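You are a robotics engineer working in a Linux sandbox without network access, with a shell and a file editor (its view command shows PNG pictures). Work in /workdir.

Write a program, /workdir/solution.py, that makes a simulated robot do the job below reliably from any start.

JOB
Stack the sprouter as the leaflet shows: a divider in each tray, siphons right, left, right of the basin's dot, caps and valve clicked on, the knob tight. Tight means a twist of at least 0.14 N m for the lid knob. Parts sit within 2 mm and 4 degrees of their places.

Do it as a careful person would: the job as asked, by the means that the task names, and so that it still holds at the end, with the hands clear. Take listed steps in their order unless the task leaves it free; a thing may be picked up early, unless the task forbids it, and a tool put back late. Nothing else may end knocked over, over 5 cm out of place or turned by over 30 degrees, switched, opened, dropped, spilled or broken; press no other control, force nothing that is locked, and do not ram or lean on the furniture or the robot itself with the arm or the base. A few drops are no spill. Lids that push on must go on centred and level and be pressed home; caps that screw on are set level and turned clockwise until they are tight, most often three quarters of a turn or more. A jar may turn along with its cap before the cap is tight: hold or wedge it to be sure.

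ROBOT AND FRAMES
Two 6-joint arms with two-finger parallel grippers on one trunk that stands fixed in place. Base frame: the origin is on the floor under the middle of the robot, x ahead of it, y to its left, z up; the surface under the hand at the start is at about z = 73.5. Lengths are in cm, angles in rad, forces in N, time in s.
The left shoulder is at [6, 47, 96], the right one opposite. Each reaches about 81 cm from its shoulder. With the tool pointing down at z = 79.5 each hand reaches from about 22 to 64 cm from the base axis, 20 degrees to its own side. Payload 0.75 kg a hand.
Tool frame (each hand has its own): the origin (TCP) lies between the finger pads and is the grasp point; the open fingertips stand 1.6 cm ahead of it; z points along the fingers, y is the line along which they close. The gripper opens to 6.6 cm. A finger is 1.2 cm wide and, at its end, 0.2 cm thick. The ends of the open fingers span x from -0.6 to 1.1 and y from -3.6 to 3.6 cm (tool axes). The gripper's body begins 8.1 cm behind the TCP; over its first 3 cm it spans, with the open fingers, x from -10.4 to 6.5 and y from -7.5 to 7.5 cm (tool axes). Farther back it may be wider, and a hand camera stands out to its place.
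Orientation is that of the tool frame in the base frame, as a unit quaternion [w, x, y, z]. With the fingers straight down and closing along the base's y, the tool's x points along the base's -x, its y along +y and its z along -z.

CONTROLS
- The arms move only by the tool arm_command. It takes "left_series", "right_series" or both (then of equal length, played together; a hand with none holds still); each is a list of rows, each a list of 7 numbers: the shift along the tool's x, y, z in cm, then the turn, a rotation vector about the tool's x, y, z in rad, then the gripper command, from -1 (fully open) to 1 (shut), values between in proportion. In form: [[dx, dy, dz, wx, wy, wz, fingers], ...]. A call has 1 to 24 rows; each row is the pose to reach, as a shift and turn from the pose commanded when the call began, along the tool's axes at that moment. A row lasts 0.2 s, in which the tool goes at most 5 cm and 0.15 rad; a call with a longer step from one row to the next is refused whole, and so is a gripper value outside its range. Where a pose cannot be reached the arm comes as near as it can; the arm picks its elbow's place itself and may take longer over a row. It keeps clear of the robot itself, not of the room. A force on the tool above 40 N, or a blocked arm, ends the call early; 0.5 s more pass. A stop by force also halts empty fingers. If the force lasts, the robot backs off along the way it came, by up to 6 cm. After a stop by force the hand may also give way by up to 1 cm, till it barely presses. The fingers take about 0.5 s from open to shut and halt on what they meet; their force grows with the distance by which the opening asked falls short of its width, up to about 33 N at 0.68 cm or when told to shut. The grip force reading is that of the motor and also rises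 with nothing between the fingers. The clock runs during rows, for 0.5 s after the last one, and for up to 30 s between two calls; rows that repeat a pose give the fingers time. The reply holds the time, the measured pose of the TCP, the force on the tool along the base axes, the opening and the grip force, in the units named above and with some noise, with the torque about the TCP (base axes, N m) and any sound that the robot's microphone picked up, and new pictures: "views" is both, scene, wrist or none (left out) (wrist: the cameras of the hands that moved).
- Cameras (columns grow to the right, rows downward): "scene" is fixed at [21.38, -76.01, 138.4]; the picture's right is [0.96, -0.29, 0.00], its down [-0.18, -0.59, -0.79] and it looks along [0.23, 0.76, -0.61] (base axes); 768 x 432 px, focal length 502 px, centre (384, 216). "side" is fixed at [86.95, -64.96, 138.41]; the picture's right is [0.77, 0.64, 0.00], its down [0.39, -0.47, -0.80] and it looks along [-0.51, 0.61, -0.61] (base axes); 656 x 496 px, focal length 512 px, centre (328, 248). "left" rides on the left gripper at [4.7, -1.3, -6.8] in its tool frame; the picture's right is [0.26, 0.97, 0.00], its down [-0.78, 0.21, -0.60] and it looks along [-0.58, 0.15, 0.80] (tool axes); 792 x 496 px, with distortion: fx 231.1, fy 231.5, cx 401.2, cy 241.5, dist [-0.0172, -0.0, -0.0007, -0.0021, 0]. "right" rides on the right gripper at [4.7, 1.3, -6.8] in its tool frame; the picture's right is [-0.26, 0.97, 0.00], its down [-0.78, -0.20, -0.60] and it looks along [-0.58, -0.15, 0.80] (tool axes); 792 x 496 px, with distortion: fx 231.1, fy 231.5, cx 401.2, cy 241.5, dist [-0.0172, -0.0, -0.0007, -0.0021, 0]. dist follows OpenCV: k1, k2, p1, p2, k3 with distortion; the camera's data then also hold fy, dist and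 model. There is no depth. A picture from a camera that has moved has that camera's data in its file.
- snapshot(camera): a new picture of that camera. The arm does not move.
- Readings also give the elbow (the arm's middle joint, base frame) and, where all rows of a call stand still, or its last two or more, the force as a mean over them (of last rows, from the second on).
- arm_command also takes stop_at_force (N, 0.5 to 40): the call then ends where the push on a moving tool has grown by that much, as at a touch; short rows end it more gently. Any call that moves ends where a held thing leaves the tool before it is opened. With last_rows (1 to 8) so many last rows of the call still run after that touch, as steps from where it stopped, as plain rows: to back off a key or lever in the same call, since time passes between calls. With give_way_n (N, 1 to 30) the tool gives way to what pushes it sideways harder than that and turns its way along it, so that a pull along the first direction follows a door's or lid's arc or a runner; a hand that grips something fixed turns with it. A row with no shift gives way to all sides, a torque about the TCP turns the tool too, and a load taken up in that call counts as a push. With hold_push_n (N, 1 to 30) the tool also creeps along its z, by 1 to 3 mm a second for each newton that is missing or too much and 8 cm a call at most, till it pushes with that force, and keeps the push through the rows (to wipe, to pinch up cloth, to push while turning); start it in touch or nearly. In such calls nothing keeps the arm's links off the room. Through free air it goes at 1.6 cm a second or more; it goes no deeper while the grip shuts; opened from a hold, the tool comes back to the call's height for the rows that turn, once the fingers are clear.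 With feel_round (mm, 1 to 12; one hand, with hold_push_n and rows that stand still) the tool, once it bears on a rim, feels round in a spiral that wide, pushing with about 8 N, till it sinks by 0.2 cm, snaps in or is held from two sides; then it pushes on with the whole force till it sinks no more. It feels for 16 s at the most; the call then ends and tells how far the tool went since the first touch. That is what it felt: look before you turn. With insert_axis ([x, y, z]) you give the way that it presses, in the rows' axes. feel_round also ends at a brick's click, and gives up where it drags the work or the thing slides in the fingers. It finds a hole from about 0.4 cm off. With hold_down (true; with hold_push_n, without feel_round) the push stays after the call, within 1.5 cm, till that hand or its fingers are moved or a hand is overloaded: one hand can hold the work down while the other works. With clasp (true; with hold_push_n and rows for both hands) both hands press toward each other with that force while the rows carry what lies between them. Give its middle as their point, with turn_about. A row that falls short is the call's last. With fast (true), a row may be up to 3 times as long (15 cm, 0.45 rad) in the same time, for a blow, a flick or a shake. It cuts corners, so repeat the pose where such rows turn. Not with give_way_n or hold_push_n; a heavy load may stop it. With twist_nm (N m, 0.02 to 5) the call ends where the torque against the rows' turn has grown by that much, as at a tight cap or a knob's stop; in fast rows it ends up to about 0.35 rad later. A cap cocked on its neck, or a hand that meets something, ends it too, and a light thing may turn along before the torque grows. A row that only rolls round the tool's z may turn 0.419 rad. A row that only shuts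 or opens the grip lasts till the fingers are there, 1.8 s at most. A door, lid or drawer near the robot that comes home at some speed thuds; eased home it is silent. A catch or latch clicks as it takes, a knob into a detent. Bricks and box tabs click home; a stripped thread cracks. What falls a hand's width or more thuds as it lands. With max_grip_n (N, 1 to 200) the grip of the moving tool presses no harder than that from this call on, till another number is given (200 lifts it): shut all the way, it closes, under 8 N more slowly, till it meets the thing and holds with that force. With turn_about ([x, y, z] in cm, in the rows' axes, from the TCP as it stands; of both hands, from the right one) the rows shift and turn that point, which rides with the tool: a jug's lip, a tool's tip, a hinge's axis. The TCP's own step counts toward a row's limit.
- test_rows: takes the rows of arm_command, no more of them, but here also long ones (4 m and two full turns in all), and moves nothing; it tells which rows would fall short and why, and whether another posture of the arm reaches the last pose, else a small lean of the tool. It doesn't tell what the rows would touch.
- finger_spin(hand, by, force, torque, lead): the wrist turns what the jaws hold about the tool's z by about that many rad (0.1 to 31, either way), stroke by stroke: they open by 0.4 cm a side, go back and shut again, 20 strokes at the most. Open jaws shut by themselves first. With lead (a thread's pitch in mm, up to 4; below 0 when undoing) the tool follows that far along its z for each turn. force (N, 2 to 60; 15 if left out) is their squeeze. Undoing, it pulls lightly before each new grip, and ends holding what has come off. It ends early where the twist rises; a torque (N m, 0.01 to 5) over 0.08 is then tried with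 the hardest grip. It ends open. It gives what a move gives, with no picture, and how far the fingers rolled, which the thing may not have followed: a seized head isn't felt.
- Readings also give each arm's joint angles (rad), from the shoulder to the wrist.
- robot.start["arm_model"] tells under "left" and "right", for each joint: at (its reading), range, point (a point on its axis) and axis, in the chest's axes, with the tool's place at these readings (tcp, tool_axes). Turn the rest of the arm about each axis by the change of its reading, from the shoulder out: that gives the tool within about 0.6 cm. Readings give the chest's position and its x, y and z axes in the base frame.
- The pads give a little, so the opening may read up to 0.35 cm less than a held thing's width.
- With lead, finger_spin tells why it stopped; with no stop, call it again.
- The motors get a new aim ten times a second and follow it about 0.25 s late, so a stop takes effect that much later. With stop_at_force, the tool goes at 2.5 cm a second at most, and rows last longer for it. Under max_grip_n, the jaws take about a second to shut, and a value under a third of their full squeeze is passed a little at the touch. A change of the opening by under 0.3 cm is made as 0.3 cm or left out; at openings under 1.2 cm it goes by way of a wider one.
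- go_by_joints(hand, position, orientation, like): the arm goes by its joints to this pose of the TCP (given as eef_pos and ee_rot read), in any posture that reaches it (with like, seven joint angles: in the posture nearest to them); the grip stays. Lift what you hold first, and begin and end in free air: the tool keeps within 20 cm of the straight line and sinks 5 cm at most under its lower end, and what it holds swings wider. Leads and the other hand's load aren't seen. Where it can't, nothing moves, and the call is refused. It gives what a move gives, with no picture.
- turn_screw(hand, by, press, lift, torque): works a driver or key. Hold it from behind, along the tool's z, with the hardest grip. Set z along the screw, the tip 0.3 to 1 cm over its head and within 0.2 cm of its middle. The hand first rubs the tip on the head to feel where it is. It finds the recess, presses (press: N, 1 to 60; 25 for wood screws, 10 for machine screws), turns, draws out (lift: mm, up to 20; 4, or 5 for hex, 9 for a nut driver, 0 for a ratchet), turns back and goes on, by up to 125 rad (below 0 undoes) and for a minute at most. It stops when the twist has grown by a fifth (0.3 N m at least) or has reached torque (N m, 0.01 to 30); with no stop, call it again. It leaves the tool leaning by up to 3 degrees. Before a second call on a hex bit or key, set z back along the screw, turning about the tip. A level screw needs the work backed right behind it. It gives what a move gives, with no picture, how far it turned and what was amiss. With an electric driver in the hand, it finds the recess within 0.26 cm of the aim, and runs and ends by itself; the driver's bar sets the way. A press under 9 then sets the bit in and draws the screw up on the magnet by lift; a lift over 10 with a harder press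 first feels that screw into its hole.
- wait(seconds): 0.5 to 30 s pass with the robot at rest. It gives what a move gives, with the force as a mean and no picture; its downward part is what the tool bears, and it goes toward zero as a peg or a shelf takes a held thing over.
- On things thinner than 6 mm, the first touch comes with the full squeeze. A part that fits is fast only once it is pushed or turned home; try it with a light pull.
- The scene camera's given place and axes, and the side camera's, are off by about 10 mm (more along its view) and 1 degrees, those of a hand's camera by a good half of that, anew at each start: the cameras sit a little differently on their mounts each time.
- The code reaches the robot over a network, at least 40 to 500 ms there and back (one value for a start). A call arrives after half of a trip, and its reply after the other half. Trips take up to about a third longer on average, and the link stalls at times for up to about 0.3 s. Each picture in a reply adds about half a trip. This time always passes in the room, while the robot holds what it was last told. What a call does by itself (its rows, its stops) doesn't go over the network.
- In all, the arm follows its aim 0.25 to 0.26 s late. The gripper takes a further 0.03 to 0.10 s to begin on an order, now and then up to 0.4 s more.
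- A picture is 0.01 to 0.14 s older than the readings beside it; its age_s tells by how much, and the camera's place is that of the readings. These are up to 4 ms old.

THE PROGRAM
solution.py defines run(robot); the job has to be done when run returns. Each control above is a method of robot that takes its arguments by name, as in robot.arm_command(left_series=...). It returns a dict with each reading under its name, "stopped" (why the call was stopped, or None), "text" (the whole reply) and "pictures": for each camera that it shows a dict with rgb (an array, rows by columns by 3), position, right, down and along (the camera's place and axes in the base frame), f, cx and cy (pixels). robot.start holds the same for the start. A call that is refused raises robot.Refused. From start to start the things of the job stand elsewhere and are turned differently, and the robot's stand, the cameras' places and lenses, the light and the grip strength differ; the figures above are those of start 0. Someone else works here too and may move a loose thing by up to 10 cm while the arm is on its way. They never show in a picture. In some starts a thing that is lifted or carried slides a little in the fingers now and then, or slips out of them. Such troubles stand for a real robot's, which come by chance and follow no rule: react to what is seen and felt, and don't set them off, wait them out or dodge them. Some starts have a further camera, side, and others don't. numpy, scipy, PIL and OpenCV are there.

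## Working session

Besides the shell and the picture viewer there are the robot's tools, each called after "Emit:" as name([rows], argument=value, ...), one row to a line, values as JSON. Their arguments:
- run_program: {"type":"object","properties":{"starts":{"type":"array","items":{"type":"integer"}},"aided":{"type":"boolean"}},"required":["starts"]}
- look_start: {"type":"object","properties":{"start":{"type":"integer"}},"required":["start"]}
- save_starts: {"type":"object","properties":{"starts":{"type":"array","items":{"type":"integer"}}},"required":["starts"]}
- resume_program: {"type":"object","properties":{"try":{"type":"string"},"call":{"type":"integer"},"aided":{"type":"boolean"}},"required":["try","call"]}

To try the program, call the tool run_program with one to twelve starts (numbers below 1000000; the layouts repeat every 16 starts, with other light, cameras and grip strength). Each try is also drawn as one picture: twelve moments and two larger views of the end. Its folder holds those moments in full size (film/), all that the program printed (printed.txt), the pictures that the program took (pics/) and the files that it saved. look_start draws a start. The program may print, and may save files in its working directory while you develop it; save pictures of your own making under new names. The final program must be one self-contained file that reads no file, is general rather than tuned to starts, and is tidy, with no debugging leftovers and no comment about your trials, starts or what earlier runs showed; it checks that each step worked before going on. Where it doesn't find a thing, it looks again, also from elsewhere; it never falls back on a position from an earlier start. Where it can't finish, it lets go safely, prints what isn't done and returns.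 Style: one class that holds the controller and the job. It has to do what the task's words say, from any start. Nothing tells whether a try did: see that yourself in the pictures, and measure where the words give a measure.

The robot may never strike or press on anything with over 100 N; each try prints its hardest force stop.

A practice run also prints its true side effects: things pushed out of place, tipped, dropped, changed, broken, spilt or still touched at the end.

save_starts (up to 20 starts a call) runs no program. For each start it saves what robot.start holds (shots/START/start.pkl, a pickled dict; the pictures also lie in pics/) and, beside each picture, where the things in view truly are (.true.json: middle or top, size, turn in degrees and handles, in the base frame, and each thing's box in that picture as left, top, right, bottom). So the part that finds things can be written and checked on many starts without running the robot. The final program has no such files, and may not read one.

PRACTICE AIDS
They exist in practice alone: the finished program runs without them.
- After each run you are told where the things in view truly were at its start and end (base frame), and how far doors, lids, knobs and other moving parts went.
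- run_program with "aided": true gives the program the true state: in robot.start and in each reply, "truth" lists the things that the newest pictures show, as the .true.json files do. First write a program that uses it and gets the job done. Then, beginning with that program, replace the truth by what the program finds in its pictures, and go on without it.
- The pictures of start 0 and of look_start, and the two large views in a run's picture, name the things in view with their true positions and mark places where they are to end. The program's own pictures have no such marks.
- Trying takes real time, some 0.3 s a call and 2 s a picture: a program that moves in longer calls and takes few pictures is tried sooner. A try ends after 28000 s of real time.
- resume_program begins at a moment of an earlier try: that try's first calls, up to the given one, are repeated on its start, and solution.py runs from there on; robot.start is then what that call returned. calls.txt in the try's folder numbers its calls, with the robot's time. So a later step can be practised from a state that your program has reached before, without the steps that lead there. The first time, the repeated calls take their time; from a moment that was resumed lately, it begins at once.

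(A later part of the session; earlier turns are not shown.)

```bash
cd /workdir; cat src/c_see.py src/d_find.py
```

```text
class Mishap(Exception):
    """A step did not go as planned."""


class Sprouter:
    def __init__(self, robot):
        self.robot = robot
        self.random = np.random.default_rng(0)
        self.mount = {hand: usual_mount(hand) for hand in HANDS}
        self.errors = {hand: np.zeros(24) for hand in HANDS}
        self.gains = {hand: np.ones(3) for hand in HANDS}
        self.grip = {hand: -1. for hand in HANDS}
        self.extra_lag = {hand: np.zeros(6) for hand in HANDS}
        self.held = {hand: None for hand in HANDS}
        self.read, self.aim, self.latest, self.adrift = {}, {}, {}, set()
        self.parts, self.stack = [], []
        self.table = 73.5
        self.top = np.ones(PLAN.shape[:2], np.float32)
        self.ground, self.foreign = 0 * self.top, 0 * self.top
        self.note(robot.start)

    # ---- Pictures ----

    def true_pose(self, hand, read, errors=None, joints=None, torques=None):
        """Where the tool really is when it is read at a pose: stand, joint offsets, sag and hand."""
        stand, offsets, sag, wrist = (self.errors[hand] if errors is None else errors).reshape(4, 6)
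        joints = joints_for(hand, read) if joints is None else joints
        torques = weight_torques(hand, joints) if torques is None else torques
        pose = tool_pose(hand, joints + offsets + sag * torques) @ pose_of(wrist)
        return frame(SHOULDER[hand]) @ pose_of(stand) @ frame(-SHOULDER[hand]) @ pose

    def make_view(self, hand, picture, read, opening):
        lens = (picture['f'], picture.get('fy', picture['f']), picture['cx'], picture['cy'],
                *picture.get('dist', [0] * 5))
        view = Record(hand=hand, rgb=picture['rgb'], lens=lens, read=read, opening=opening, load=self.load(hand),
                      sighting=None)
        self.place_view(view)
        self.latest[hand] = view
        return view

    def load(self, hand):
        """The corners of what a hand holds, in the tool frame."""
        part = self.held[hand]
        return part and carried(part.in_hand, corners(part.kind))

    def place_view(self, view):
        """Sets a view's camera pose, and the mask of what the fingers leave clear."""
        view.tool = self.true_pose(view.hand, view.read)
        view.camera = view.tool @ self.mount[view.hand]
        view.layers = {}
        view.clear = np.zeros(view.rgb.shape[:2], np.uint8)
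        view.clear[2:-2, 2:-2] = 1
        sections = [block(s[1:3], np.add(s[3:], view.opening / 2), s[:1]) for s in FINGER]
        for side in (1, -1):
            for near, far in zip(sections, sections[1:]):
                self.cover(view, carried(view.tool, np.vstack([near, far]) * [1, side, 1]))
        if view.load is not None:
            self.cover(view, carried(view.tool, view.load))

    @staticmethod
    def cover(view, points, margin=3):
        """Marks the outline of these points as hiding what lies behind."""
        places = pixels(view.lens, carried(inv(view.camera), points))
        hull = cv2.convexHull(places.round().astype(np.int32))
        cv2.fillConvexPoly(view.clear, hull, 0)
        cv2.polylines(view.clear, [hull], True, 0, 2 * margin)

    def layer(self, view, colour, mask=False):
        if (colour, mask) not in view.layers:
            image = cv2.GaussianBlur(view.rgb.astype(np.float32), (0, 0), .9 if mask else .6)
            planes = [plane * np.float32(gain) for plane, gain in zip(cv2.split(image), self.gains[view.hand])]
            view.layers[colour, mask] = (HAS_COLOUR if mask else STRENGTH)[colour](*planes).astype(np.float32)
        return view.layers[colour, mask]

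    def balance(self, hand, views):
        """Sets a camera's colour gains from the brightest white that it sees."""
        colours = np.vstack([cv2.blur(view.rgb, (3, 3))[view.clear > 0][::5] for view in views])
        colours = colours[colours.max(1) < 250]
        self.gains[hand] = 220 / np.median(colours[colours.min(1) >= np.percentile(colours.min(1), 95)], axis=0)

    # ---- Fitting edges ----

    def probes(self, view, colour, points, directions, signs, pivot, span):
        """Looks across edges (camera frame; outside lies to their left) for steps in a colour.

        Gives the steps' heights at half pixels, and how far each edge shifts with a step of the pivot.
        """
        places = pixels(view.lens, points)
        along = unit(pixels(view.lens, points + .01 * directions) - places)
        outward = np.c_[along[:, 1], -along[:, 0]]
        line = places[:, None] + outward[:, None] * np.arange(-span - 1.5, span + 1.6, .5)[:, None]
        values = sampled(self.layer(view, colour), line) * signs[:, None]
        light = sampled(self.layer(view, 'light'), line)
        clear = sampled(view.clear, line, cv2.BORDER_CONSTANT)
        broad = np.maximum(values[:, :-6] - values[:, 6:], 0)
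        sharp = np.maximum(values[:, 2:-4] - values[:, 4:-2], 0) + abs(light[:, 2:-4] - light[:, 4:-2])
        steps = np.sqrt(broad * sharp) * clear[:, :-6] * clear[:, 6:]
        pull = np.c_[outward, -(outward * points[:, :2]).sum(1) / points[:, 2]] * view.lens[0] / points[:, 2:]
        pull = pull @ pivot[:3, :3]
        shifts = np.c_[pull, np.cross(carried(inv(pivot), points), pull)]
        seen = (clear[:, 2 * span + 3] > 0) & (points[:, 2] > 1.5)
        return steps[seen], shifts[seen]

    def best_step(self, steps, shifts, spread):
        """Searches the range of spread for the step that puts the most edges on steps in colour."""
        middle = steps.shape[1] // 2
        merit = np.pad(steps ** 2 / (steps ** 2 + 150) * (1 + steps / 150), ((0, 0), (1, 1))).astype(np.float32)
        starts = np.arange(len(steps)) * merit.shape[1]
        mean, root = np.zeros(6), np.diag(spread)
        for _ in range(5):
            blur = max(1., .6 * np.median(norm(shifts @ root, axis=1)))
            table = cv2.GaussianBlur(merit, (6 * int(blur) + 1, 1), blur, borderType=cv2.BORDER_CONSTANT) * blur
            tries = mean + self.random.normal(size=(1200, 6)) @ root.T
            index = np.clip((2 * tries @ shifts.T + middle + 1.5).astype(int), 0, merit.shape[1] - 1)
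            scores = table.ravel()[index + starts].mean(1) * np.exp(-.01 * ((tries / spread) ** 2).sum(1))
            best = tries[np.argsort(-scores)[:30]]
            mean, root = best.mean(0), np.linalg.cholesky(1.3 * np.cov(best.T) + np.diag((.02 * spread) ** 2))
        return mean

    @staticmethod
    def settle_step(steps, shifts, spread, moved):
        """Least squares on the nearest steps in colour. Gives the step, its covariance and each edge's merit."""
        middle, rows = steps.shape[1] // 2, np.arange(len(steps))
        offsets = (np.arange(steps.shape[1]) - middle) / 2
        peaks = np.zeros_like(steps)
        peaks[:, 1:-1] = steps[:, 1:-1] * ((steps[:, 1:-1] >= steps[:, :-2]) & (steps[:, 1:-1] > steps[:, 2:]))
        index = np.clip((peaks / (1 + (offsets / 2) ** 2)).argmax(1), 1, steps.shape[1] - 2)
        before, height, after = steps[rows, index - 1], peaks[rows, index], steps[rows, index + 1]
        misses = offsets[index] + np.clip((after - before) / (4 * (2 * height - before - after) + 1e-6), -.3, .3)
        strength = height ** 2 / (height ** 2 + 100)
        step = np.zeros(6)
        for scale in (1.5, 1, .6, .5, .5):
            merit = strength / (1 + ((misses - shifts @ step) / scale) ** 2)
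            weights = merit * min(1, 40 / len(steps)) / .3 ** 2
            information = shifts.T @ (shifts * weights[:, None]) + np.diag(spread ** -2.)
            step = np.linalg.solve(information, shifts.T @ (weights * misses) - moved / spread ** 2)
        return step, inv(information), merit

    def align(self, pose, views, colour, edges_in, spread, axes=None, search=True):
        """Moves a pose, within spread along the axes, till its edges lie on those in the pictures."""
        spread, moved = np.array(spread, float), np.zeros(6)
        axes = np.eye(3) if axes is None else axes
        found = Record(pose=pose, support=0., seen=0., covariance=np.diag(spread ** 2), merit=0.)
        for scope in (1, .3, 0, 0, 0) if search else (0, 0, 0):
            pivot = frame(pose[:3, 3], axes)
            near = min(norm(view.camera[:3, 3] - pose[:3, 3]) for view in views)
            span = int(np.clip(scope * 3 * views[0].lens[0] * (spread[:3].max() + 4 * spread[3:].max()) / near, 4, 60))
            edges = [edges_in(view, inv(view.camera) @ pose) for view in views]
            probes = [self.probes(view, colour, *edge, inv(view.camera) @ pivot, span)
                      for view, edge in zip(views, edges)]
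            steps, shifts = (np.vstack(column) for column in zip(*probes))
            if len(steps) < 8:
                return found
            if scope:
                thin = slice(None, None, 1 + len(steps) // 250)
                step = self.best_step(steps[thin], shifts[thin], spread * scope)
            else:
                step, covariance, merit = self.settle_step(steps, shifts, spread, moved)
            pose, moved = pivot @ pose_of(step) @ inv(pivot) @ pose, moved + step
        return Record(pose=pose, support=merit.mean(), merit=merit.sum(), covariance=covariance,
                      seen=len(steps) / len(edges[0][0]))

    def fit(self, kind, pose, views, spread, **options):
        """Fits a part's edges to the views."""
        shape = KINDS[kind]
        count = 80 if shape.size[1] > 5 else 40

        def edges_in(_, relative):
            loops = [outline(carried(relative, points), count) for points, _ in shape.edges]
            signs = np.repeat([sign for _, sign in shape.edges], count)
            return (*(np.vstack(column) for column in zip(*loops)), signs)

        return self.align(pose, views, shape.colour, edges_in, spread, **options)

    def find_mount(self, hand, views):
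        """Finds the camera's place on the hand from the edges of the open fingers."""
        blend = np.percentile([view.rgb for view in views], 75, axis=0, method='nearest')
        view = Record(hand=hand, rgb=blend, lens=views[0].lens, camera=np.eye(4), layers={},
                      clear=np.ones(blend.shape[:2], np.uint8))
        points, directions, outward = [], [], []
        for side in (1, -1):
            for start, end, away in np.array(FINGER_EDGES) * [1, side, 1]:
                along = np.linspace(.05, .95, 8 + int(6 * norm(end - start)))[:, None]
                points.append(start + along * (end - start) + [0, side * views[0].opening / 2, 0])
                directions.append(unit(end - start) + 0 * along)
                outward.append(away + 0 * along)
        points, directions, outward = np.vstack(points), np.vstack(directions), np.vstack(outward)

        def edges_in(_, relative):
            places, along, away = carried(relative, points), directions @ relative[:3, :3].T, outward @ relative[:3, :3].T
            return places, along * np.sign((np.cross(away, along) * places).sum(1))[:, None], np.ones(len(places))

        spread = [.35, .35, .8, .007, .007, .007]
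        fits = [self.align(frame((0, 0, depth)) @ inv(usual_mount(hand)), [view], 'black', edges_in, spread)
                for depth in (-1, 0, 1)]
        best = max(fits, key=lambda found: found.merit)
        self.mount[hand] = inv(best.pose)
        return best.support

    # ---- Finding things ----

    def plan_of(self, views, colour, height):
        """For each cell of the table's plan: the share of the views with the colour there, and how well it is seen."""
        votes, total = np.zeros((2, *PLAN.shape[:2]), np.float32)
        cells = np.dstack([PLAN, np.full(PLAN.shape[:2], height)]).astype(np.float32)
        for view in views:
            points = carried(inv(view.camera).astype(np.float32), cells)
            places = pixels(view.lens, points)
            steepness = np.maximum(view.camera[2, 3] - height, 0) / norm(points, axis=2)
            weight = sampled(view.clear, places, cv2.BORDER_CONSTANT) * (points[..., 2] > 3) * steepness ** 4
            votes += weight * sampled(self.layer(view, colour, True), places)
            total += weight
        return votes / (total + 1e-4), total / (total + .02)

    def map_ground(self, views):
        """Maps the table top and the boards on it."""
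        def patches(mask, reach, area):
            count, labels = cv2.connectedComponents(cv2.dilate(mask, np.ones((reach, reach))))
            cells = (cv2.findNonZero(mask * (labels == label)) for label in range(1, count))
            return [patch for patch in cells if len(patch) * CELL ** 2 > area]

        wood, board = (np.uint8(self.plan_of(views, colour, self.table + height)[0] > least)
                       for colour, height, least in (('wood', 0, .85), ('board', 1, .6)))
        self.top, self.ground = np.zeros((2, *wood.shape), np.float32)
        cv2.fillConvexPoly(self.top, cv2.convexHull(np.vstack(patches(cv2.erode(wood, np.ones((5, 5))), 1, 200))), 1)
        self.top = cv2.dilate(self.top, np.ones((5, 5)))
        for cells in patches(cv2.morphologyEx(board * np.uint8(self.top), cv2.MORPH_OPEN, np.ones((2, 2))), 19, 40):
            cv2.fillConvexPoly(self.ground, cv2.boxPoints(cv2.minAreaRect(cells)).round().astype(np.int32), 1)
        self.foreign = self.top * (wood == 0) * (self.ground == 0)

    def map_obstacles(self):
        """Raises the ground over what stands on the table and is no part."""
        for part in self.parts:
            self.foreign[norm(PLAN - part.pose[:2, 3], axis=2) < .75 * norm(KINDS[part.kind].size)] = 0
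        self.foreign = cv2.morphologyEx(np.uint8(self.foreign), cv2.MORPH_OPEN, np.ones((7, 7)))
        self.ground += self.foreign * (1 + 2 * CELL * cv2.distanceTransform(self.foreign, cv2.DIST_L2, 3))

    def hints(self, kind, views, height, count):
        """Level poses at which the plan of the table looks most like a part of this kind."""
        shape = KINDS[kind]
        share, seen = self.plan_of(views, shape.colour, height)
        evidence = (2 * share - 1) * seen
        half, large = np.maximum(np.array(shape.size[:2]) / 2, .45), shape.size[1] > 5
        yaws = np.arange(0, 90 if half[0] == half[1] else 180, 8 if large else 180) * DEG
        offsets = np.arange(-24, 25) * CELL
        grid = block(offsets, offsets, [0]).reshape(49, 49, 3)
        scores = []
        for yaw in yaws:
            beyond = (abs(carried(spun(-yaw), grid)[..., :2]) - half).max(2)
            inner, outer = 1. * (beyond < 0), 1. * ((beyond > .3) & (beyond < 1.5))
            kernel = (inner / inner.sum() - outer / outer.sum()) / 2
            scores.append(cv2.filter2D(evidence, -1, kernel.astype(np.float32), borderType=cv2.BORDER_CONSTANT))
        best, turn = np.max(scores, axis=0), np.argmax(scores, axis=0)
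        best *= cv2.dilate(self.top, np.ones((7, 7))) * (self.ground < 4)
        poses = []
        while len(poses) < count and best.max() > .15:
            cell = np.unravel_index(best.argmax(), best.shape)
            poses.append(frame((*PLAN[cell], height)) @ spun(yaws[turn[cell]]))
            local = (PLAN - PLAN[cell]) @ poses[-1][:2, :2]
            best[(abs(local) < half + .8).all(2)] = 0
        return poses

    @staticmethod
    def views_on(place, views, count):
        """The views that show a place best."""
        def worth(view):
            point = carried(inv(view.camera), [place])
            clear = sampled(view.clear, pixels(view.lens, point), cv2.BORDER_CONSTANT)[0] * (point[0, 2] > 3)
            return (clear + .01) * (view.camera[2, 3] - place[2]) / norm(point) ** 2

        return sorted(views, key=worth, reverse=True)[:count]

    def shown(self, view, colour, points, mask=False):
        """A colour's values at the points that a view shows."""
        points = carried(inv(view.camera), points)
        places = pixels(view.lens, points)
        clear = (sampled(view.clear, places, cv2.BORDER_CONSTANT) > 0) & (points[:, 2] > 1.5)
        return sampled(self.layer(view, colour, mask), places)[clear]

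    def rate(self, kind, pose, views, spread, **options):
        """Fits a part, and scores the fit by its edges and its colour."""
        found = self.fit(kind, pose, views, spread, **options)
        body = block(*np.outer(KINDS[kind].size, [-.28, 0, .28])) * [1, 1, kind != 'lid'] - [0, 0, kind == 'lid']
        colour = np.hstack([self.shown(view, KINDS[kind].colour, carried(found.pose, body), True) for view in views])
        found.score = found.support * np.sqrt(colour.sum() / (len(colour) + 1)) * min(1, found.seen / .3)
        return found

    def examine(self, kind, hint, views):
        """The best fit near a hint, of the ways in which such a part can rest."""
        size, place = KINDS[kind].size, hint[:3, 3]
        floor = np.r_[place[:2], self.ground_under(place[None])[0]]
        views = self.views_on(place, views, 4)
        if kind not in ROUND:
            start = frame(floor + size[2] / 2 * UP, hint[:3, :3])
            tilts = (.01,) if kind == 'divider' else (.01, .1)
            fits = [self.rate(kind, start, views, [.7, .7, .15 + 3 * tilt, tilt, tilt, .08]) for tilt in tilts]
        else:
            starts = [along(floor + size[2] / 2 * UP, UP)] + [
                along(floor + size[0] / 2 * UP, spun(yaw * DEG)[:3, 0]) for yaw in range(0, 180, 45)]
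            fits = [self.rate(kind, start, views, [.5, .5, .3, .02, .02, .25]) for start in starts]
        best = max(fits, key=lambda found: found.score)
        return self.rate(kind, best.pose, views, [.2, .2, .2, .03, .03, .03])

    @staticmethod
    def overlaps(kind, pose, parts):
        """Whether, seen from above, a part at this pose would take the room of one of these."""
        inner = carried(pose, block(*np.outer(KINDS[kind].size, [-.3, 0, .3]))) * [1, 1, 0]
        return any(np.all(abs(carried(inv(part.pose), inner + part.pose[2, 3] * UP))
                          < np.array(KINDS[part.kind].size) / 2 + .1, axis=1).any() for part in parts)

    def find(self, kind, views, count, known):
        """Up to count parts of a kind that the views show, beside the known parts."""
        height = self.table + (1.3 if kind == 'lid' else .8 + KINDS[kind].size[2] / 2)
        hints = [hint for hint in self.hints(kind, views, height, count + 12) if not self.overlaps(kind, hint, known)]
        fits, parts = [self.examine(kind, hint, views) for hint in hints[:count + 4]], []
        for found in sorted(fits, key=lambda found: -found.score):
            if found.score > SURE and len(parts) < count and not self.overlaps(kind, found.pose, known + parts):
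                parts.append(Record(kind=kind, pose=found.pose, score=found.score))
        self.last_fits = fits
        return parts

    def sight(self, view, pose, spread):
        """Measures the basin in one view alone, for the calibration."""
        found = self.fit('basin', pose, [view], spread)
        view.sighting = None
        if found.support > .55 and found.seen > .55:
            covariance = found.covariance + np.diag([.04] * 3 + [.002] * 3) ** 2
            joints = joints_for(view.hand, view.read)
            view.sighting = Record(relative=inv(view.camera) @ found.pose, support=found.support, joints=joints,
                                   torques=weight_torques(view.hand, joints),
                                   weights=np.linalg.cholesky(inv(covariance)).T)
        return view.sighting

    def adjust_arms(self, views, basin):
        """Finds the arms' errors with which all sightings show one level basin, and gives its pose."""
        usual = np.tile([.4, .4, .4, .008, .008, .008] + [.035] * 6 + [1e-5, .002, .004, .02, .015, .02]
                        + [.08, .08, .08, .003, .003, .003], 2)
        sighted = [view for view in views if view.sighting]

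        def basin_at(x):
            return frame(x[48:51]) @ basin @ spun(x[51])

        def misses(x):
            errors, pose, rows = dict(zip(HANDS, x[:48].reshape(2, 24))), basin_at(x), []
            for view in sighted:
                seen = view.sighting
                tool = self.true_pose(view.hand, view.read, errors[view.hand], seen.joints, seen.torques)
                shown = tool @ self.mount[view.hand] @ seen.relative
                miss = seen.weights @ np.r_[shown[:3, 3] - pose[:3, 3], turn_of(shown[:3, :3] @ pose[:3, :3].T)]
                rows.append(miss / (1 + miss @ miss / 12) ** .35)
            return np.r_[np.ravel(rows), x[:48] / usual]

        start = np.r_[self.errors['left'], self.errors['right'], np.zeros(4)]
        result = least_squares(misses, start, x_scale=np.r_[usual, 1, 1, 1, .05], max_nfev=15, ftol=1e-4)
        self.errors = dict(zip(HANDS, result.x[:48].reshape(2, 24)))
        for view in views:
            self.place_view(view)
        self.last_misses = norm(result.fun[:-48].reshape(-1, 6), axis=1)
        return basin_at(result.x)
```

```bash
cd /workdir; cat src/e_move.py src/f_plan.py
```

```text
    # ---- Moving ----

    def note(self, reply):
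        """Takes over the readings of a reply."""
        self.reply = reply
        for hand in HANDS:
            w, x, y, z = reply[hand + '_ee_rot']
            self.read[hand] = frame(reply[hand + '_eef_pos'], Rotation.from_quat([x, y, z, w]).as_matrix())
        return reply

    def pose(self, hand):
        return self.true_pose(hand, self.read[hand])

    def opening(self, hand):
        return self.reply[hand + '_grip_width']

    def view(self, hand):
        """The picture of the last move."""
        return self.make_view(hand, self.reply['pictures'][hand], self.read[hand], self.opening(hand))

    def joints_at(self, hand, pose, exact=True):
        """The joint readings at which the tool really is at a pose, or None where it is too far."""
        stand, offsets, sag, wrist = self.errors[hand].reshape(4, 6)
        joints = joints_for(hand, frame(SHOULDER[hand]) @ inv(pose_of(stand)) @ frame(-SHOULDER[hand])
                            @ pose @ inv(pose_of(wrist)))
        if joints is None:
            return None
        result = joints - offsets
        for _ in range(2 * exact):
            result = joints - offsets - sag * weight_torques(hand, result)
        return result

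    def strain(self, hand, pose):
        return strain_of(self.joints_at(hand, pose, False))

    def jump(self, hand, aim):
        """Goes to a commanded pose by the joints, after which the commanded pose is known."""
        x, y, z, w = Rotation.from_matrix(aim[:3, :3]).as_quat()
        self.note(self.robot.go_by_joints(hand=hand, position=aim[:3, 3].tolist(), orientation=[w, x, y, z]))
        self.aim[hand] = aim
        self.adrift.discard(hand)

    def command(self, hand, aims, look=False, **options):
        """Sends commanded poses as rows."""
        while aims:
            chunk, aims = aims[:20], aims[20:]
            rows = [[*step_of(inv(self.aim[hand]) @ aim).tolist(), self.grip[hand]] for aim in chunk]
            views = 'wrist' if look and not aims else 'none'
            self.note(self.robot.arm_command(**{hand + '_series': rows}, views=views, **options))
            self.aim[hand] = chunk[-1]
            if self.reply['stopped'] or 'hold_push_n' in options:
                self.aim[hand] = self.read[hand]
                self.adrift.add(hand)
                break
        return self.reply

    def move(self, hand, *poses, pace=4.5, free=True, **options):
        """Takes the tool through true poses at pace cm a row, allowing for the joints' lag, and learns that lag."""
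        joints, last, aims = joints_for(hand, self.read[hand]), joints_for(hand, self.aim[hand]), [self.aim[hand]]
        for pose in poses:
            goal = self.joints_at(hand, pose)
            if goal is None:
                raise Mishap('a pose is out of reach')
            change = goal - joints
            moving = abs(change) > .0008
            aim = np.where(moving, goal - lag_of(hand, goal, np.sign(change)) - self.extra_lag[hand], last)
            for count in range(1, 200):
                shares = np.arange(1, count + 1) / count
                shares = 1 - (1 - shares) ** 1.5 if pose is poses[-1] else shares
                leg = [tool_pose(hand, last + (aim - last) * share) for share in shares]
                steps = np.array([step_of(inv(a) @ b) for a, b in zip(aims[-1:] + leg, leg)])
                if norm(steps[:, :3], axis=1).max() < pace and norm(steps[:, 3:], axis=1).max() < min(.145, pace / 12):
                    break
            aims, joints, last = aims + leg, np.where(moving, goal, joints), aim
        self.command(hand, aims[1:] + aims[-1:], **options)
        if self.reply['stopped'] and free:
            raise Mishap('the arm met something')
        if free and hand not in self.adrift:
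            miss = np.clip(joints_for(hand, self.read[hand]) - goal, -.012, .012)
            self.extra_lag[hand] += miss * (abs(change) > .006) * [.2, .7, .5, .25, .35, .25]

    def trim(self, hand, pose, point):
        """Brings a point of the tool over its place at a pose, and the tool's heading right, with the wrist alone."""
        for _ in range(4):
            now = self.pose(hand)
            miss, yaw = (carried(pose, point) - carried(now, point)) * [1, 1, 0], turn_of(pose @ inv(now))[2]
            if norm(miss) < .06 and abs(yaw) < .008:
                break
            wrist = frame(carried(now, (0, 0, -LINKS[5][2])))
            now = wrist @ spun(yaw) @ inv(wrist) @ now
            arm, miss = carried(inv(wrist) @ now, point), (carried(pose, point) - carried(now, point)) * [1, 1, 0]
            self.move(hand, wrist @ frame(axes=rot(np.cross(arm, miss) / arm[2] ** 2)) @ inv(wrist) @ now, pace=1)

    def descend(self, hand, pose, point, height):
        """Comes down in steps till a point of the tool stands at a height right over its place at a pose."""
        self.travel(hand, raised(pose, height + 3))
        for rest in (1.7, .7, 0):
            self.move(hand, raised(pose, height + rest), pace=1)
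        self.trim(hand, pose, point)

    def set_fingers(self, hand, opening):
        self.grip[hand] = 1 - 2 * opening / FULL_OPENING
        return self.command(hand, [self.aim[hand]] * 3)

    # ---- Keeping clear ----

    def ground_under(self, points):
        return self.table + sampled(self.ground, (points[:, 1::-1] - PLAN[0, 0, ::-1]) / CELL)

    def gap(self, hand, pose, opening, spared=()):
        """How far the hand at this pose, and what it holds, stay from the ground and the other parts."""
        points, held = hand_points(round(opening, 1)), self.held[hand]
        if held and held not in spared:
            sides = [np.linspace(-size / 2, size / 2, 2 + int(size / 1.5)) for size in KINDS[held.kind].size]
            points = np.vstack([points, carried(held.in_hand, block(*sides))])
        points, grazing = carried(pose, points), .5 * (points[:, 2] > .7)
        others = [part for part in self.parts if part is not held and part not in spared]
        return min(gap_between(points, others), (points[:, 2] - self.ground_under(points) + grazing).min())

    def lifted(self, hand, pose, height):
        """The pose raised to a height, and drawn in towards the shoulder as far as the reach demands."""
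        pose = raised(pose, max(0, height - pose[2, 3]))
        inward = frame(unit((SHOULDER[hand] - pose[:3, 3] + 20 * pose[:3, 2]) * [1, 1, 0]))
        for _ in range(20):
            joints = self.joints_at(hand, pose, False)
            if joints is not None and joints[2] > WORKING[2, 0]:
                break
            pose = inward @ pose
        return pose

    def way_is_clear(self, hand, way, margin):
        joints = [self.joints_at(hand, pose, False) for pose in way]
        for a, b in zip(joints, joints[1:]):
            count = 2 + int(abs(b - a) @ [50, 50, 40, 25, 25, 12] / 4)
            if any(self.gap(hand, self.true_pose(hand, None, joints=between), self.opening(hand)) < margin
                   for between in np.linspace(a, b, count)[1:]):
                return False
        return True

    def travel(self, hand, goal, **options):
        """Goes to a pose by the lowest way that is clear: straight, or up, across and down."""
        if hand in self.adrift:
            self.jump(hand, self.aim[hand])
        start = self.pose(hand)
        margin = min(2, *(self.gap(hand, pose, self.opening(hand)) - .4 for pose in (start, goal)))
        low = max(start[2, 3], goal[2, 3])
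        ways = [[start, goal]] + [[start, self.lifted(hand, start, height), self.lifted(hand, goal, height), goal]
                                  for height in np.arange(low, max(low + 6, self.table + 40), 3)]
        for way in ways:
            if self.way_is_clear(hand, way, margin):
                self.move(hand, *way[1:], pace=3.5 if self.held[hand] else 4.7, **options)
                return
        raise Mishap('no clear way')

    # ---- Measuring ----

    def look(self, hand, pose):
        self.travel(hand, pose, look=True)
        return self.view(hand)

    def blank(self, hand):
        """A view that tells what the fingers and their load will leave clear."""
        blank = Record(**vars(self.latest[hand]))
        blank.opening, blank.load = FULL_OPENING * (1 - self.grip[hand]) / 2, self.load(hand)
        if self.held[hand]:
            blank.opening = self.opening(hand)
        self.place_view(blank)
        return blank

    def seen_share(self, blank, pose, part):
        """How much of a part's outline the camera would see with the tool at a pose."""
        points = carried(inv(pose @ self.mount[blank.hand]) @ part.pose, KINDS[part.kind].edges[0][0])
        return sampled(blank.clear, pixels(blank.lens, outline(points, 24)[0]), cv2.BORDER_CONSTANT).mean()

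    def viewpoints(self, hand, part, near):
        """Two tool poses close to near that show much of a part, from different sides."""
        steps = np.arange(-3, 4) * (5 if KINDS[part.kind].size[1] > 5 else 2.5)
        blank, options = self.blank(hand), []
        for shift in block(steps, steps, [4, 7, 10, 14]):
            seen = self.seen_share(blank, frame(shift) @ near, part)
            ray = (near @ self.mount[hand])[:3, 3] + shift - part.pose[:3, 3]
            options.append((seen ** 3 * unit(ray)[2] / (norm(ray) + 5) / (norm(shift) + 25), unit(ray), shift))
        chosen = []
        for _, ray, shift in sorted(options, key=first, reverse=True):
            pose = frame(shift) @ near
            if (all(ray @ other < np.cos(22 * DEG) for _, other in chosen) and self.strain(hand, pose) < 9
                    and self.gap(hand, pose, blank.opening) > 2):
                chosen.append((pose, ray))
            if len(chosen) == 2:
                break
        return sorted((pose for pose, _ in chosen), key=lambda pose: -norm(pose[:3, 3] - near[:3, 3]))

    def refine(self, kind, pose, views, shift=.4, tilt=.03):
        """Fits a part near a pose; one that rests about level is set level."""
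        found = self.rate(kind, pose, views, [shift, shift, shift / 2, tilt, tilt, shift / (3 if kind in ROUND else 8)])
        place, axis = found.pose[:3, 3], found.pose[:3, 2]
        if kind in ROUND and not .2 < abs(axis[2]) < .98:
            pose = along(place, unit(axis * [1, 1, 0]) if abs(axis[2]) < .5 else UP * np.sign(axis[2]))
        elif tilt_of(found.pose) < (12 if kind == 'divider' else 2) * DEG:
            pose = frame(place) @ spun(heading(found.pose[:3, 1]) - np.pi / 2)
        else:
            return found
        return self.rate(kind, pose, views, [.15, .15, .15, .003, .003, .03], search=False)

    def orient(self, part, views):
        """Turns a part's frame so that it fits the basin's dot, a tray's post, or a round part's hole."""
        def contrast(pose, spot, around, facing):
            values = []
            for view in views:
                if unit(view.camera[:3, 3] - carried(pose, spot[0])) @ pose[:3, :3] @ facing > .35:
                    colour = 'light' if part.kind in ROUND else 'white'
                    inner, outer = (self.shown(view, colour, carried(pose, points)) for points in (spot, around))
                    if len(inner) == len(spot) and len(outer) > 1:
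                        values.append(np.log((inner.mean() + 10) / (np.median(outer) + 10)))
            return values

        if part.kind in ROUND:
            end = -KINDS[part.kind].size[2] / 2
            spot, around = rings((.12, end))[::4], rings((.63 if part.kind == 'cap' else .78, end))[::4]
            poses = [along(part.pose[:3, 3], sign * part.pose[:3, 2]) for sign in (1, -1)]
            darkness = [contrast(pose, spot, around, -UP) for pose in poses]
            merits = [-np.mean(values) if values else HOLE for values in darkness]
        elif part.kind in ('basin', 'tray'):
            poses = [part.pose @ spun(quarter * np.pi / 2) for quarter in range(4)]
            if part.kind == 'basin':
                spot = block([-.15, .15], [-6.3], [-.15, .15])
                merits = [max(contrast(pose, spot, block([-2, -1.5, 1.5, 2], [-6.3], [0]), [0, -1, 0]), default=0)
                          for pose in poses]
            else:
                spot = block([SIPHON], [0], [-.4, -.1, .2])
                merits = [-np.median(contrast(pose, spot, block([1, 3], [-2, 2], [-1]), UP) or 0) for pose in poses]
        else:
            return True
        part.pose = poses[np.argmax(merits)]
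        self.last_merits = merits
        return max(merits) - sorted(merits)[-2] > .1

    def peek(self, hand, part):
        """Pictures of both ends of a round part that lies."""
        place, views, blank = part.pose[:3, 3], [], self.blank(hand)
        for end in (1, -1):
            options, joints = [], joints_for(hand, self.read[hand])
            for height, yaw, lean in product((11, 14, 17), np.arange(0, 360, 30) * DEG, (0, 20 * DEG)):
                pose = leaning((0, 0, 0), yaw, lean, heading(place - SHOULDER[hand]))
                pose = frame(place + height * (UP + end * part.pose[:3, 2]) - (pose @ self.mount[hand])[:3, 3]) @ pose
                if self.strain(hand, pose) < 9 and self.seen_share(blank, pose, part) == 1:
                    effort = abs(self.joints_at(hand, pose, False) - joints).sum()
                    options.append((height + effort + self.strain(hand, pose), pose))
            poses = (pose for _, pose in sorted(options, key=first) if self.gap(hand, pose, blank.opening) > 1.5)
            views += [self.look(hand, pose) for pose in islice(poses, 1)]
        return views

    # ---- Planning ----

    @staticmethod
    def grasps(kind, hand, leans):
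        """The ways to hold a part: the tool's pose in the part's frame, the opening to come with, and a cost."""
        def hold(point, yaw, lean, depth):
            return frame(point) @ spun(yaw * DEG) @ spun(lean * DEG, 1) @ DOWN @ frame((-TIP, 0, depth - FINGER[0][0]))

        size = KINDS[kind].size
        if kind in BOXES:
            wall, flip = KINDS[kind].solids[0][0], 180 * (hand == 'left')
            return [Record(pose=spun(side * np.pi / 2) @ hold((offset, wall, size[2] / 2 - 1), flip, lean, .9),
                           opening=2.8, cost=(lean / 20) ** 2 + abs(offset) / 3)
                    for side, offset, lean in product(range(4), (0, 2, -2), leans)
                    if kind != 'tray' or offset or side % 2]
        if kind == 'divider':
            return [Record(pose=hold((0, offset, .3), yaw, lean, .7), opening=2., cost=(lean / 20) ** 2 + abs(offset) / 2)
                    for yaw, offset, lean in product((90, 270), (0, 1.5, -1.5), leans)]
        if kind == 'lid':
            return [Record(pose=hold((0, 0, .1), yaw, lean, .6), opening=3.8, cost=(lean / 20) ** 2)
                    for yaw, lean in product(range(0, 360, 30), leans)]
        if leans is LEANS:
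            height = {'cap': .3, 'valve': .6, 'knob': .7}[kind]
            return [Record(pose=hold((0, 0, height), 0, lean, .6), opening=size[0] + 1.8, cost=(lean / 20) ** 2)
                    for lean in leans]
        return [Record(pose=hold((0, 0, 0), yaw, sign * lean, size[0] / 2 - .5), opening=size[0] + 1.8,
                       cost=((lean - leans[0]) / 20) ** 2)
                for (yaw, sign), lean in product(((0, 1), (180, -1)), leans)]

    def plan(self, part, goals, leans=LEANS, hands=HANDS):
        """The easiest hand, grasp and goal with which the part can be both taken and set down, or None."""
        def easiest(poses):
            tools = [(pose @ grasp.pose, pose) for pose in poses]
            options = [(self.strain(hand, raised(tool, 4)), tool, pose) for tool, pose in tools if tool[2, 2] < -.55]
            for cost, tool, pose in sorted(options, key=first):
                if cost + self.strain(hand, tool) < np.inf and all(
                        self.gap(hand, raised(tool, height), grasp.opening, [part]) > .2 for height in (0, 2)):
                    return cost, pose
            return np.inf, None

        starts = turns(part.pose, 12) if part.kind in ROUND and abs(part.pose[2, 2]) > .7 else [part.pose]
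        options = [(grasp.cost, hand, grasp) for hand in hands for grasp in self.grasps(part.kind, hand, leans)]
        best, least = None, np.inf
        for cost, hand, grasp in sorted(options, key=first):
            if cost < least:
                taking, start = easiest(starts)
                setting, goal = easiest(goals) if cost + taking / 2 < least else (np.inf, None)
                if cost + taking / 2 + setting < least:
                    best, least = Record(hand=hand, grasp=grasp, start=start, goal=goal), cost + taking / 2 + setting
        return best
```

```bash
cd /workdir; cat src/g_start.py src/h_handle.py src/i_job.py
```

```text
    # ---- Getting to know the robot and the table ----

    def park(self, hand):
        self.travel(hand, leaning((28, 45 * SIDE[hand], 102)))

    def survey(self, hand):
        """Pictures of the hand's half of the table."""
        views = []
        for x, y, lean in SURVEY:
            self.move(hand, leaning((x, y * SIDE[hand], 102), -15 * DEG * SIDE[hand], lean * DEG), look=True)
            views.append(self.view(hand))
        return views

    def circle(self, hand, target):
        """Pictures of a place from all round, in varied postures."""
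        views = []
        for x, y, z, aside, roll in CIRCLE:
            place = target + [x, y * SIDE[hand], z]
            ray, options = unit(target - place), []
            for column, angle in product((aside, -aside, .9, -.9), np.arange(0, 2 * np.pi, .1)):
                towards = Rotation.align_vectors([ray], [unit(np.array([column, -.55, 1]))])[0].as_matrix()
                pose = frame(place, rot(ray * angle) @ towards) @ inv(self.mount[hand])
                joints, points = self.joints_at(hand, pose, False), carried(pose, hand_points(FULL_OPENING))
                if strain_of(joints) < 9 and abs(joints[3]) < 1.3 and (points[:, 2] > target[2] + 8).all() and (
                        points[:, 0] < target[0] + 13).all():
                    options.append((abs(joints[5] + SIDE[hand] * roll) + .3 * (column != aside), pose))
            if options:
                self.move(hand, min(options, key=first)[1], look=True)
                views.append(self.view(hand))
        return views

    def calibrate(self):
        """Finds the cameras' places and the arms' errors from the fingers and from pictures of the basin."""
        views, rough = [], [1.5, 1.5, 1, .04, .04, .08]
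        for hand in HANDS:
            self.jump(hand, leaning((28, 45 * SIDE[hand], 102)))
        for hand in HANDS:
            own = self.survey(hand)
            self.park(hand)
            self.balance(hand, own)
            self.find_mount(hand, own)
            views += own
        for view in views:
            self.place_view(view)
        basin = max(self.hints('basin', views, self.table + 2, 3),
                    key=lambda pose: sum(view.sighting.support - .5 for view in views if self.sight(view, pose, rough)))
        for hand in HANDS:
            views += self.circle(hand, basin[:3, 3])
            self.park(hand)
        for spread in (rough, [.5, .5, .5, .02, .02, .02], [.3, .3, .3, .02, .02, .02]):
            for view in views:
                self.sight(view, basin, spread)
            basin = self.adjust_arms(views, basin)
        self.table = basin[2, 3] - 2
        return basin, views

    def take_stock(self, basin, views):
        """Finds the ground and all the parts."""
        self.map_ground(views)
        self.parts = [Record(kind='basin', pose=basin)]
        for kind, count in COUNTS.items():
            if kind != 'basin':
                self.parts += self.find(kind, views, count, self.parts)
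        for part in self.parts:
            self.orient(part, self.views_on(part.pose[:3, 3], views, len(views) if part.kind == 'basin' else 6))
        self.map_obstacles()

    # ---- Handling ----

    def use(self, hand):
        """Gets the other arm out of the way, and opens the empty fingers."""
        other = HANDS[hand == 'left']
        if abs(self.read[other][1, 3]) < 40 or self.read[other][2, 3] < 97:
            self.park(other)
        if not self.held[hand]:
            self.grip[hand] = -1.

    def place_part(self, part, pose):
        """Notes where a part is; the stack moves as one."""
        shift = pose @ inv(part.pose)
        for member in self.stack if part in self.stack else [part]:
            member.pose = shift @ member.pose

    def measure(self, hand, part, near):
        """Looks at a part from two sides, close to a tool pose."""
        views = [self.look(hand, pose) for pose in self.viewpoints(hand, part, near)]
        if not views:
            raise Mishap(f'no view of the {part.kind}')
        return self.refine(part.kind, part.pose, views), views

    def locate(self, hand, part, near):
        """Measures a part's pose."""
        found, views = self.measure(hand, part, near)
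        if found.score < SURE:
            raise Mishap(f'the {part.kind} is not where it was')
        self.place_part(part, found.pose)
        return views

    def grab(self, part, plan):
        """Shuts the fingers on a part, after a last look."""
        hand, part.pose = plan.hand, plan.start
        goal = part.pose @ plan.grasp.pose
        self.grip[hand] = 1 - 2 * plan.grasp.opening / FULL_OPENING
        self.travel(hand, raised(goal, 5))
        self.move(hand, raised(goal, 2.6), pace=1, look=True)
        found = self.refine(part.kind, part.pose, [self.view(hand)], .25, .01)
        if found.support < SURE or norm(found.pose[:2, 3] - part.pose[:2, 3]) > .4:
            raise Mishap(f'the {part.kind} has moved')
        self.move(hand, goal, pace=1)
        self.set_fingers(hand, 0)
        part.in_hand, part.width = inv(self.pose(hand)) @ part.pose, self.opening(hand)
        self.held[hand] = part

    def take(self, part, goals, leans=LEANS):
        """Measures and grips a part so that it can be brought to one of the goals."""
        plan = self.plan(part, goals, leans)
        if plan:
            self.use(plan.hand)
            views = self.locate(plan.hand, part, plan.start @ plan.grasp.pose)
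            if part.kind == 'tray':
                self.orient(part, views)
            plan = self.plan(part, goals, leans, [plan.hand])
        if not plan:
            raise Mishap(f'no way to take the {part.kind}')
        self.grab(part, plan)
        return plan

    def lift(self, hand):
        self.move(hand, raised(self.pose(hand), .3), raised(self.pose(hand), 4), pace=1.2, look=True)
        self.check_hold(hand)

    def check_hold(self, hand):
        """Makes sure that the part is still between the fingers, and measures how it sits there."""
        part, view = self.held[hand], self.view(hand)
        if self.opening(hand) < max(.1, part.width - .3):
            raise Mishap(f'the {part.kind} is not in the hand')
        view.load = None
        self.place_view(view)
        if part.kind in ROUND:
            view.clear |= np.uint8(cv2.dilate(self.layer(view, KINDS[part.kind].colour, True), np.ones((9, 9))))
        found = self.fit(part.kind, view.tool @ part.in_hand, [view], [.2, .06, .2, .02, .03, .02], axes=view.tool[:3, :3])
        self.last_hold = found
        if found.support > SURE:
            part.in_hand = inv(view.tool) @ found.pose

    def let_go(self, hand, extra=1.2):
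        part = self.held[hand]
        part.pose = self.pose(hand) @ part.in_hand
        self.set_fingers(hand, self.opening(hand) + extra)
        self.held[hand] = None
        self.move(hand, raised(self.pose(hand), .3), raised(self.pose(hand), 5), pace=1.5, free=False)

    def set_down(self, hand, goal):
        """Sets the held part down at a pose on the ground."""
        part = self.held[hand]
        tool = goal @ inv(part.in_hand)
        self.travel(hand, raised(tool, 3))
        self.move(hand, raised(tool, 1), pace=1)
        self.move(hand, raised(tool, -.3), pace=1, free=False)
        self.let_go(hand)
        part.pose = frame(part.pose[:3, 3] * [1, 1, 0] + goal[2, 3] * UP, goal[:3, :3])

    # ---- Making room ----

    def free_places(self, kind, spared, margin):
        """Level poses on even ground where a part of this kind has room."""
        size = KINDS[kind].size
        taken = np.uint8(self.top < 1) | np.uint8(self.ground > 1.01)
        taken |= np.uint8(cv2.morphologyEx(self.ground, cv2.MORPH_GRADIENT, np.ones((2, 2))) > .5)
        for part in self.parts:
            if part not in spared:
                cells = (carried(part.pose, corners(part.kind))[:, 1::-1] - PLAN[0, 0, ::-1]) / CELL
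                cv2.fillConvexPoly(taken, cv2.convexHull(cells.round().astype(np.int32)), 1)
        offsets = np.arange(-30, 31) * CELL
        grid, poses = block(offsets, offsets, [0]).reshape(61, 61, 3), []
        for yaw in np.array([0] if kind in ROUND else [0, -8, 8, -16, 16]) * DEG:
            kernel = np.uint8((abs(carried(spun(-yaw), grid)[..., :2]) < size[1] / 2 + margin).all(2))
            free = cv2.dilate(taken, kernel, borderValue=1)[::2, ::2] == 0
            poses += [frame((*place, self.table + ground + size[2] / 2)) @ spun(yaw)
                      for place, ground in zip(PLAN[::2, ::2][free], self.ground[::2, ::2][free])]
        return poses

    def places_for(self, part, keep_off):
        """A few free places near a part, in easy reach and well away from the places to keep off."""
        def cost(pose):
            reach = min(norm(pose[:2, 3] - shoulder[:2]) for shoulder in SHOULDER.values())
            crowding = max(0, ROOM - norm(keep_off - pose[:2, 3], axis=1).min())
            return norm(pose[:2, 3] - part.pose[:2, 3]) + 2 * max(0, abs(reach - 42) - 7) + 20 * crowding

        places = []
        for pose in sorted(self.free_places(part.kind, [part], 2.5 if part.kind in ROUND else 1), key=cost):
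            if len(places) < 5 and all(norm(pose[:2, 3] - other[:2, 3]) > 4 for other in places):
                places.append(pose)
        return places

    def nearest_hand(self, part):
        return min(HANDS, key=lambda hand: norm(part.pose[:2, 3] - SHOULDER[hand][:2]))

    def set_aside(self, part, keep_off):
        """Stands a part upright on a free place; a round one is turned over, a quarter at a time."""
        size = KINDS[part.kind].size
        for _ in range(4):
            hand, places = self.nearest_hand(part), self.places_for(part, keep_off)
            upright = [pose for place in places for pose in turns(place, 12 if part.kind in ROUND else 4)]
            lying = [along(pose[:3, 3] - (size[2] - size[0]) / 2 * UP, pose[:3, 0]) for pose in upright]
            lying = [pose for pose in lying if part.kind in ROUND and any(
                self.strain(hand, pose @ grasp.pose) < 1 for grasp in self.grasps(part.kind, hand, (45,)))]
            if abs(part.pose[2, 2]) < .7:
                self.use(hand)
                views = self.peek(hand, part)
                found = self.refine(part.kind, part.pose, views)
                if found.score < SURE:
                    raise Mishap(f'the {part.kind} is not where it was')
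                part.pose = found.pose
                self.orient(part, views)
                ways = [(upright, (45, 41, 49)), (lying, (90, 70, 110))]
            else:
                ways = [(upright, LEANS)] if part.pose[2, 2] > 0 else [(lying, (135, 131, 139))]
            goals, leans = next((way for way in ways[:-1] if self.plan(part, *way)), ways[-1])
            plan = self.take(part, goals, leans)
            self.lift(plan.hand)
            self.set_down(plan.hand, plan.goal)
            if goals is upright:
                return
        raise Mishap(f'the {part.kind} is not upright')

    # ---- The job ----

    def loose(self, *kinds):
        return [part for part in self.parts if part.kind in kinds and part not in self.stack]

    def way_for(self, basin, spot):
        """The freest way on which to slide the basin to a spot, and the parts that stand in it."""
        shift, turn = spot[:3, 3] - basin.pose[:3, 3], turn_of(spot @ inv(basin.pose))[2]
        sides = np.linspace(-7, 7, 15)
        footprint, options = block(sides, sides, [-1.5, -.5]), []
        for across, round_ in product((1, 2, 4), (1, .5, 3)):
            way = [frame(shift * [share, share ** across, 0]) @ basin.pose @ spun(turn * share ** round_)
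                   for share in np.linspace(0, 1, 9)[1:]]
            points = np.vstack([carried(pose, footprint) for pose in way])
            blockers = [part for part in self.parts if part is not basin and gap_between(points, [part]) < .3]
            options.append(((self.ground_under(points) - self.table).sum() + 10 * len(blockers), way, blockers))
        return min(options, key=first)[1:]

    def slide_basin(self):
        """Draws the heavy basin along the table to where both arms can work over it."""
        basin, = self.loose('basin')
        spots = [pose for pose in self.free_places('basin', self.loose('basin', 'lid', *ROUND), 1) if pose[2, 3] < self.table + 2.5]
        spot = min(spots, key=lambda pose: max(norm(pose[:2, 3] - shoulder[:2]) for shoulder in SHOULDER.values()))
        spot = max(turns(spot, 4), key=lambda pose: pose[:3, 0] @ basin.pose[:3, 0])
        way, blockers = self.way_for(basin, spot)
        for part in blockers:
            self.set_aside(part, np.array([pose[:2, 3] for pose in way]))
        hand = self.take(basin, [spot]).hand
        self.move(hand, *(raised(pose, .2) @ inv(basin.in_hand) for pose in self.way_for(basin, spot)[0]), pace=1.5, free=False)
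        near = self.pose(hand)
        self.let_go(hand)
        self.use(hand)
        basin.pose = frame(basin.pose[:3, 3] * [1, 1, 0] + spot[2, 3] * UP) @ spun(heading(basin.pose[:3, 0]))
        self.locate(hand, basin, near)
        if norm(basin.pose[:2, 3] - spot[:2, 3]) > 1.2:
            raise Mishap('the basin did not get to its spot')
        self.stack.append(basin)

    def lay_out(self):
        """Stands the round parts upright and clear of the stack."""
        spot = self.stack[0].pose[None, :2, 3]
        for part in self.loose(*ROUND):
            if part.pose[2, 2] < .7 or part.kind != 'cap' and norm(spot - part.pose[:2, 3]) < ROOM - 3:
                self.set_aside(part, spot)

    def press(self, hand, force, **options):
        """Pushes straight down, and gives the sounds of it."""
        self.command(hand, [self.aim[hand]] * 3, hold_push_n=force, insert_axis=(-self.pose(hand)[2, :3]).tolist(), **options)
        return self.reply['text']

    def add(self, kind, place, side):
        """Brings the next part to the stack."""
        base = [part for part in self.stack if part.kind in TIERS][-1]
        goals = turns(base.pose @ frame(place), 12 if kind in ROUND else 2 if kind == 'divider' else 4)
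        if side:
            goals = [max(goals, key=lambda pose: side * pose[:3, 0] @ self.stack[0].pose[:3, 0])]
        part = min(self.loose(kind), key=lambda part: norm(part.pose[:2, 3] - base.pose[:2, 3]))
        plan = self.take(part, goals)
        hand, relative = plan.hand, inv(base.pose) @ plan.goal
        self.lift(hand)
        self.locate(hand, base, plan.goal @ inv(part.in_hand))
        self.check_hold(hand)
        goal = base.pose @ relative
        tool = goal @ inv(part.in_hand)
        self.descend(hand, tool, part.in_hand[:3, 3], HOVER[kind])
        self.insert(hand, goal)
        self.let_go(hand)
        self.use(hand)
        part.pose = goal
        self.locate(hand, part, tool)
        self.stack.append(part)

    def insert(self, hand, goal):
        part = self.held[hand]
        if part.kind in ROUND:
            self.press(hand, 8 if part.kind == 'knob' else 25, feel_round=3)
        else:
            self.move(hand, raised(goal, -.4) @ inv(part.in_hand), pace=1, free=False)
```

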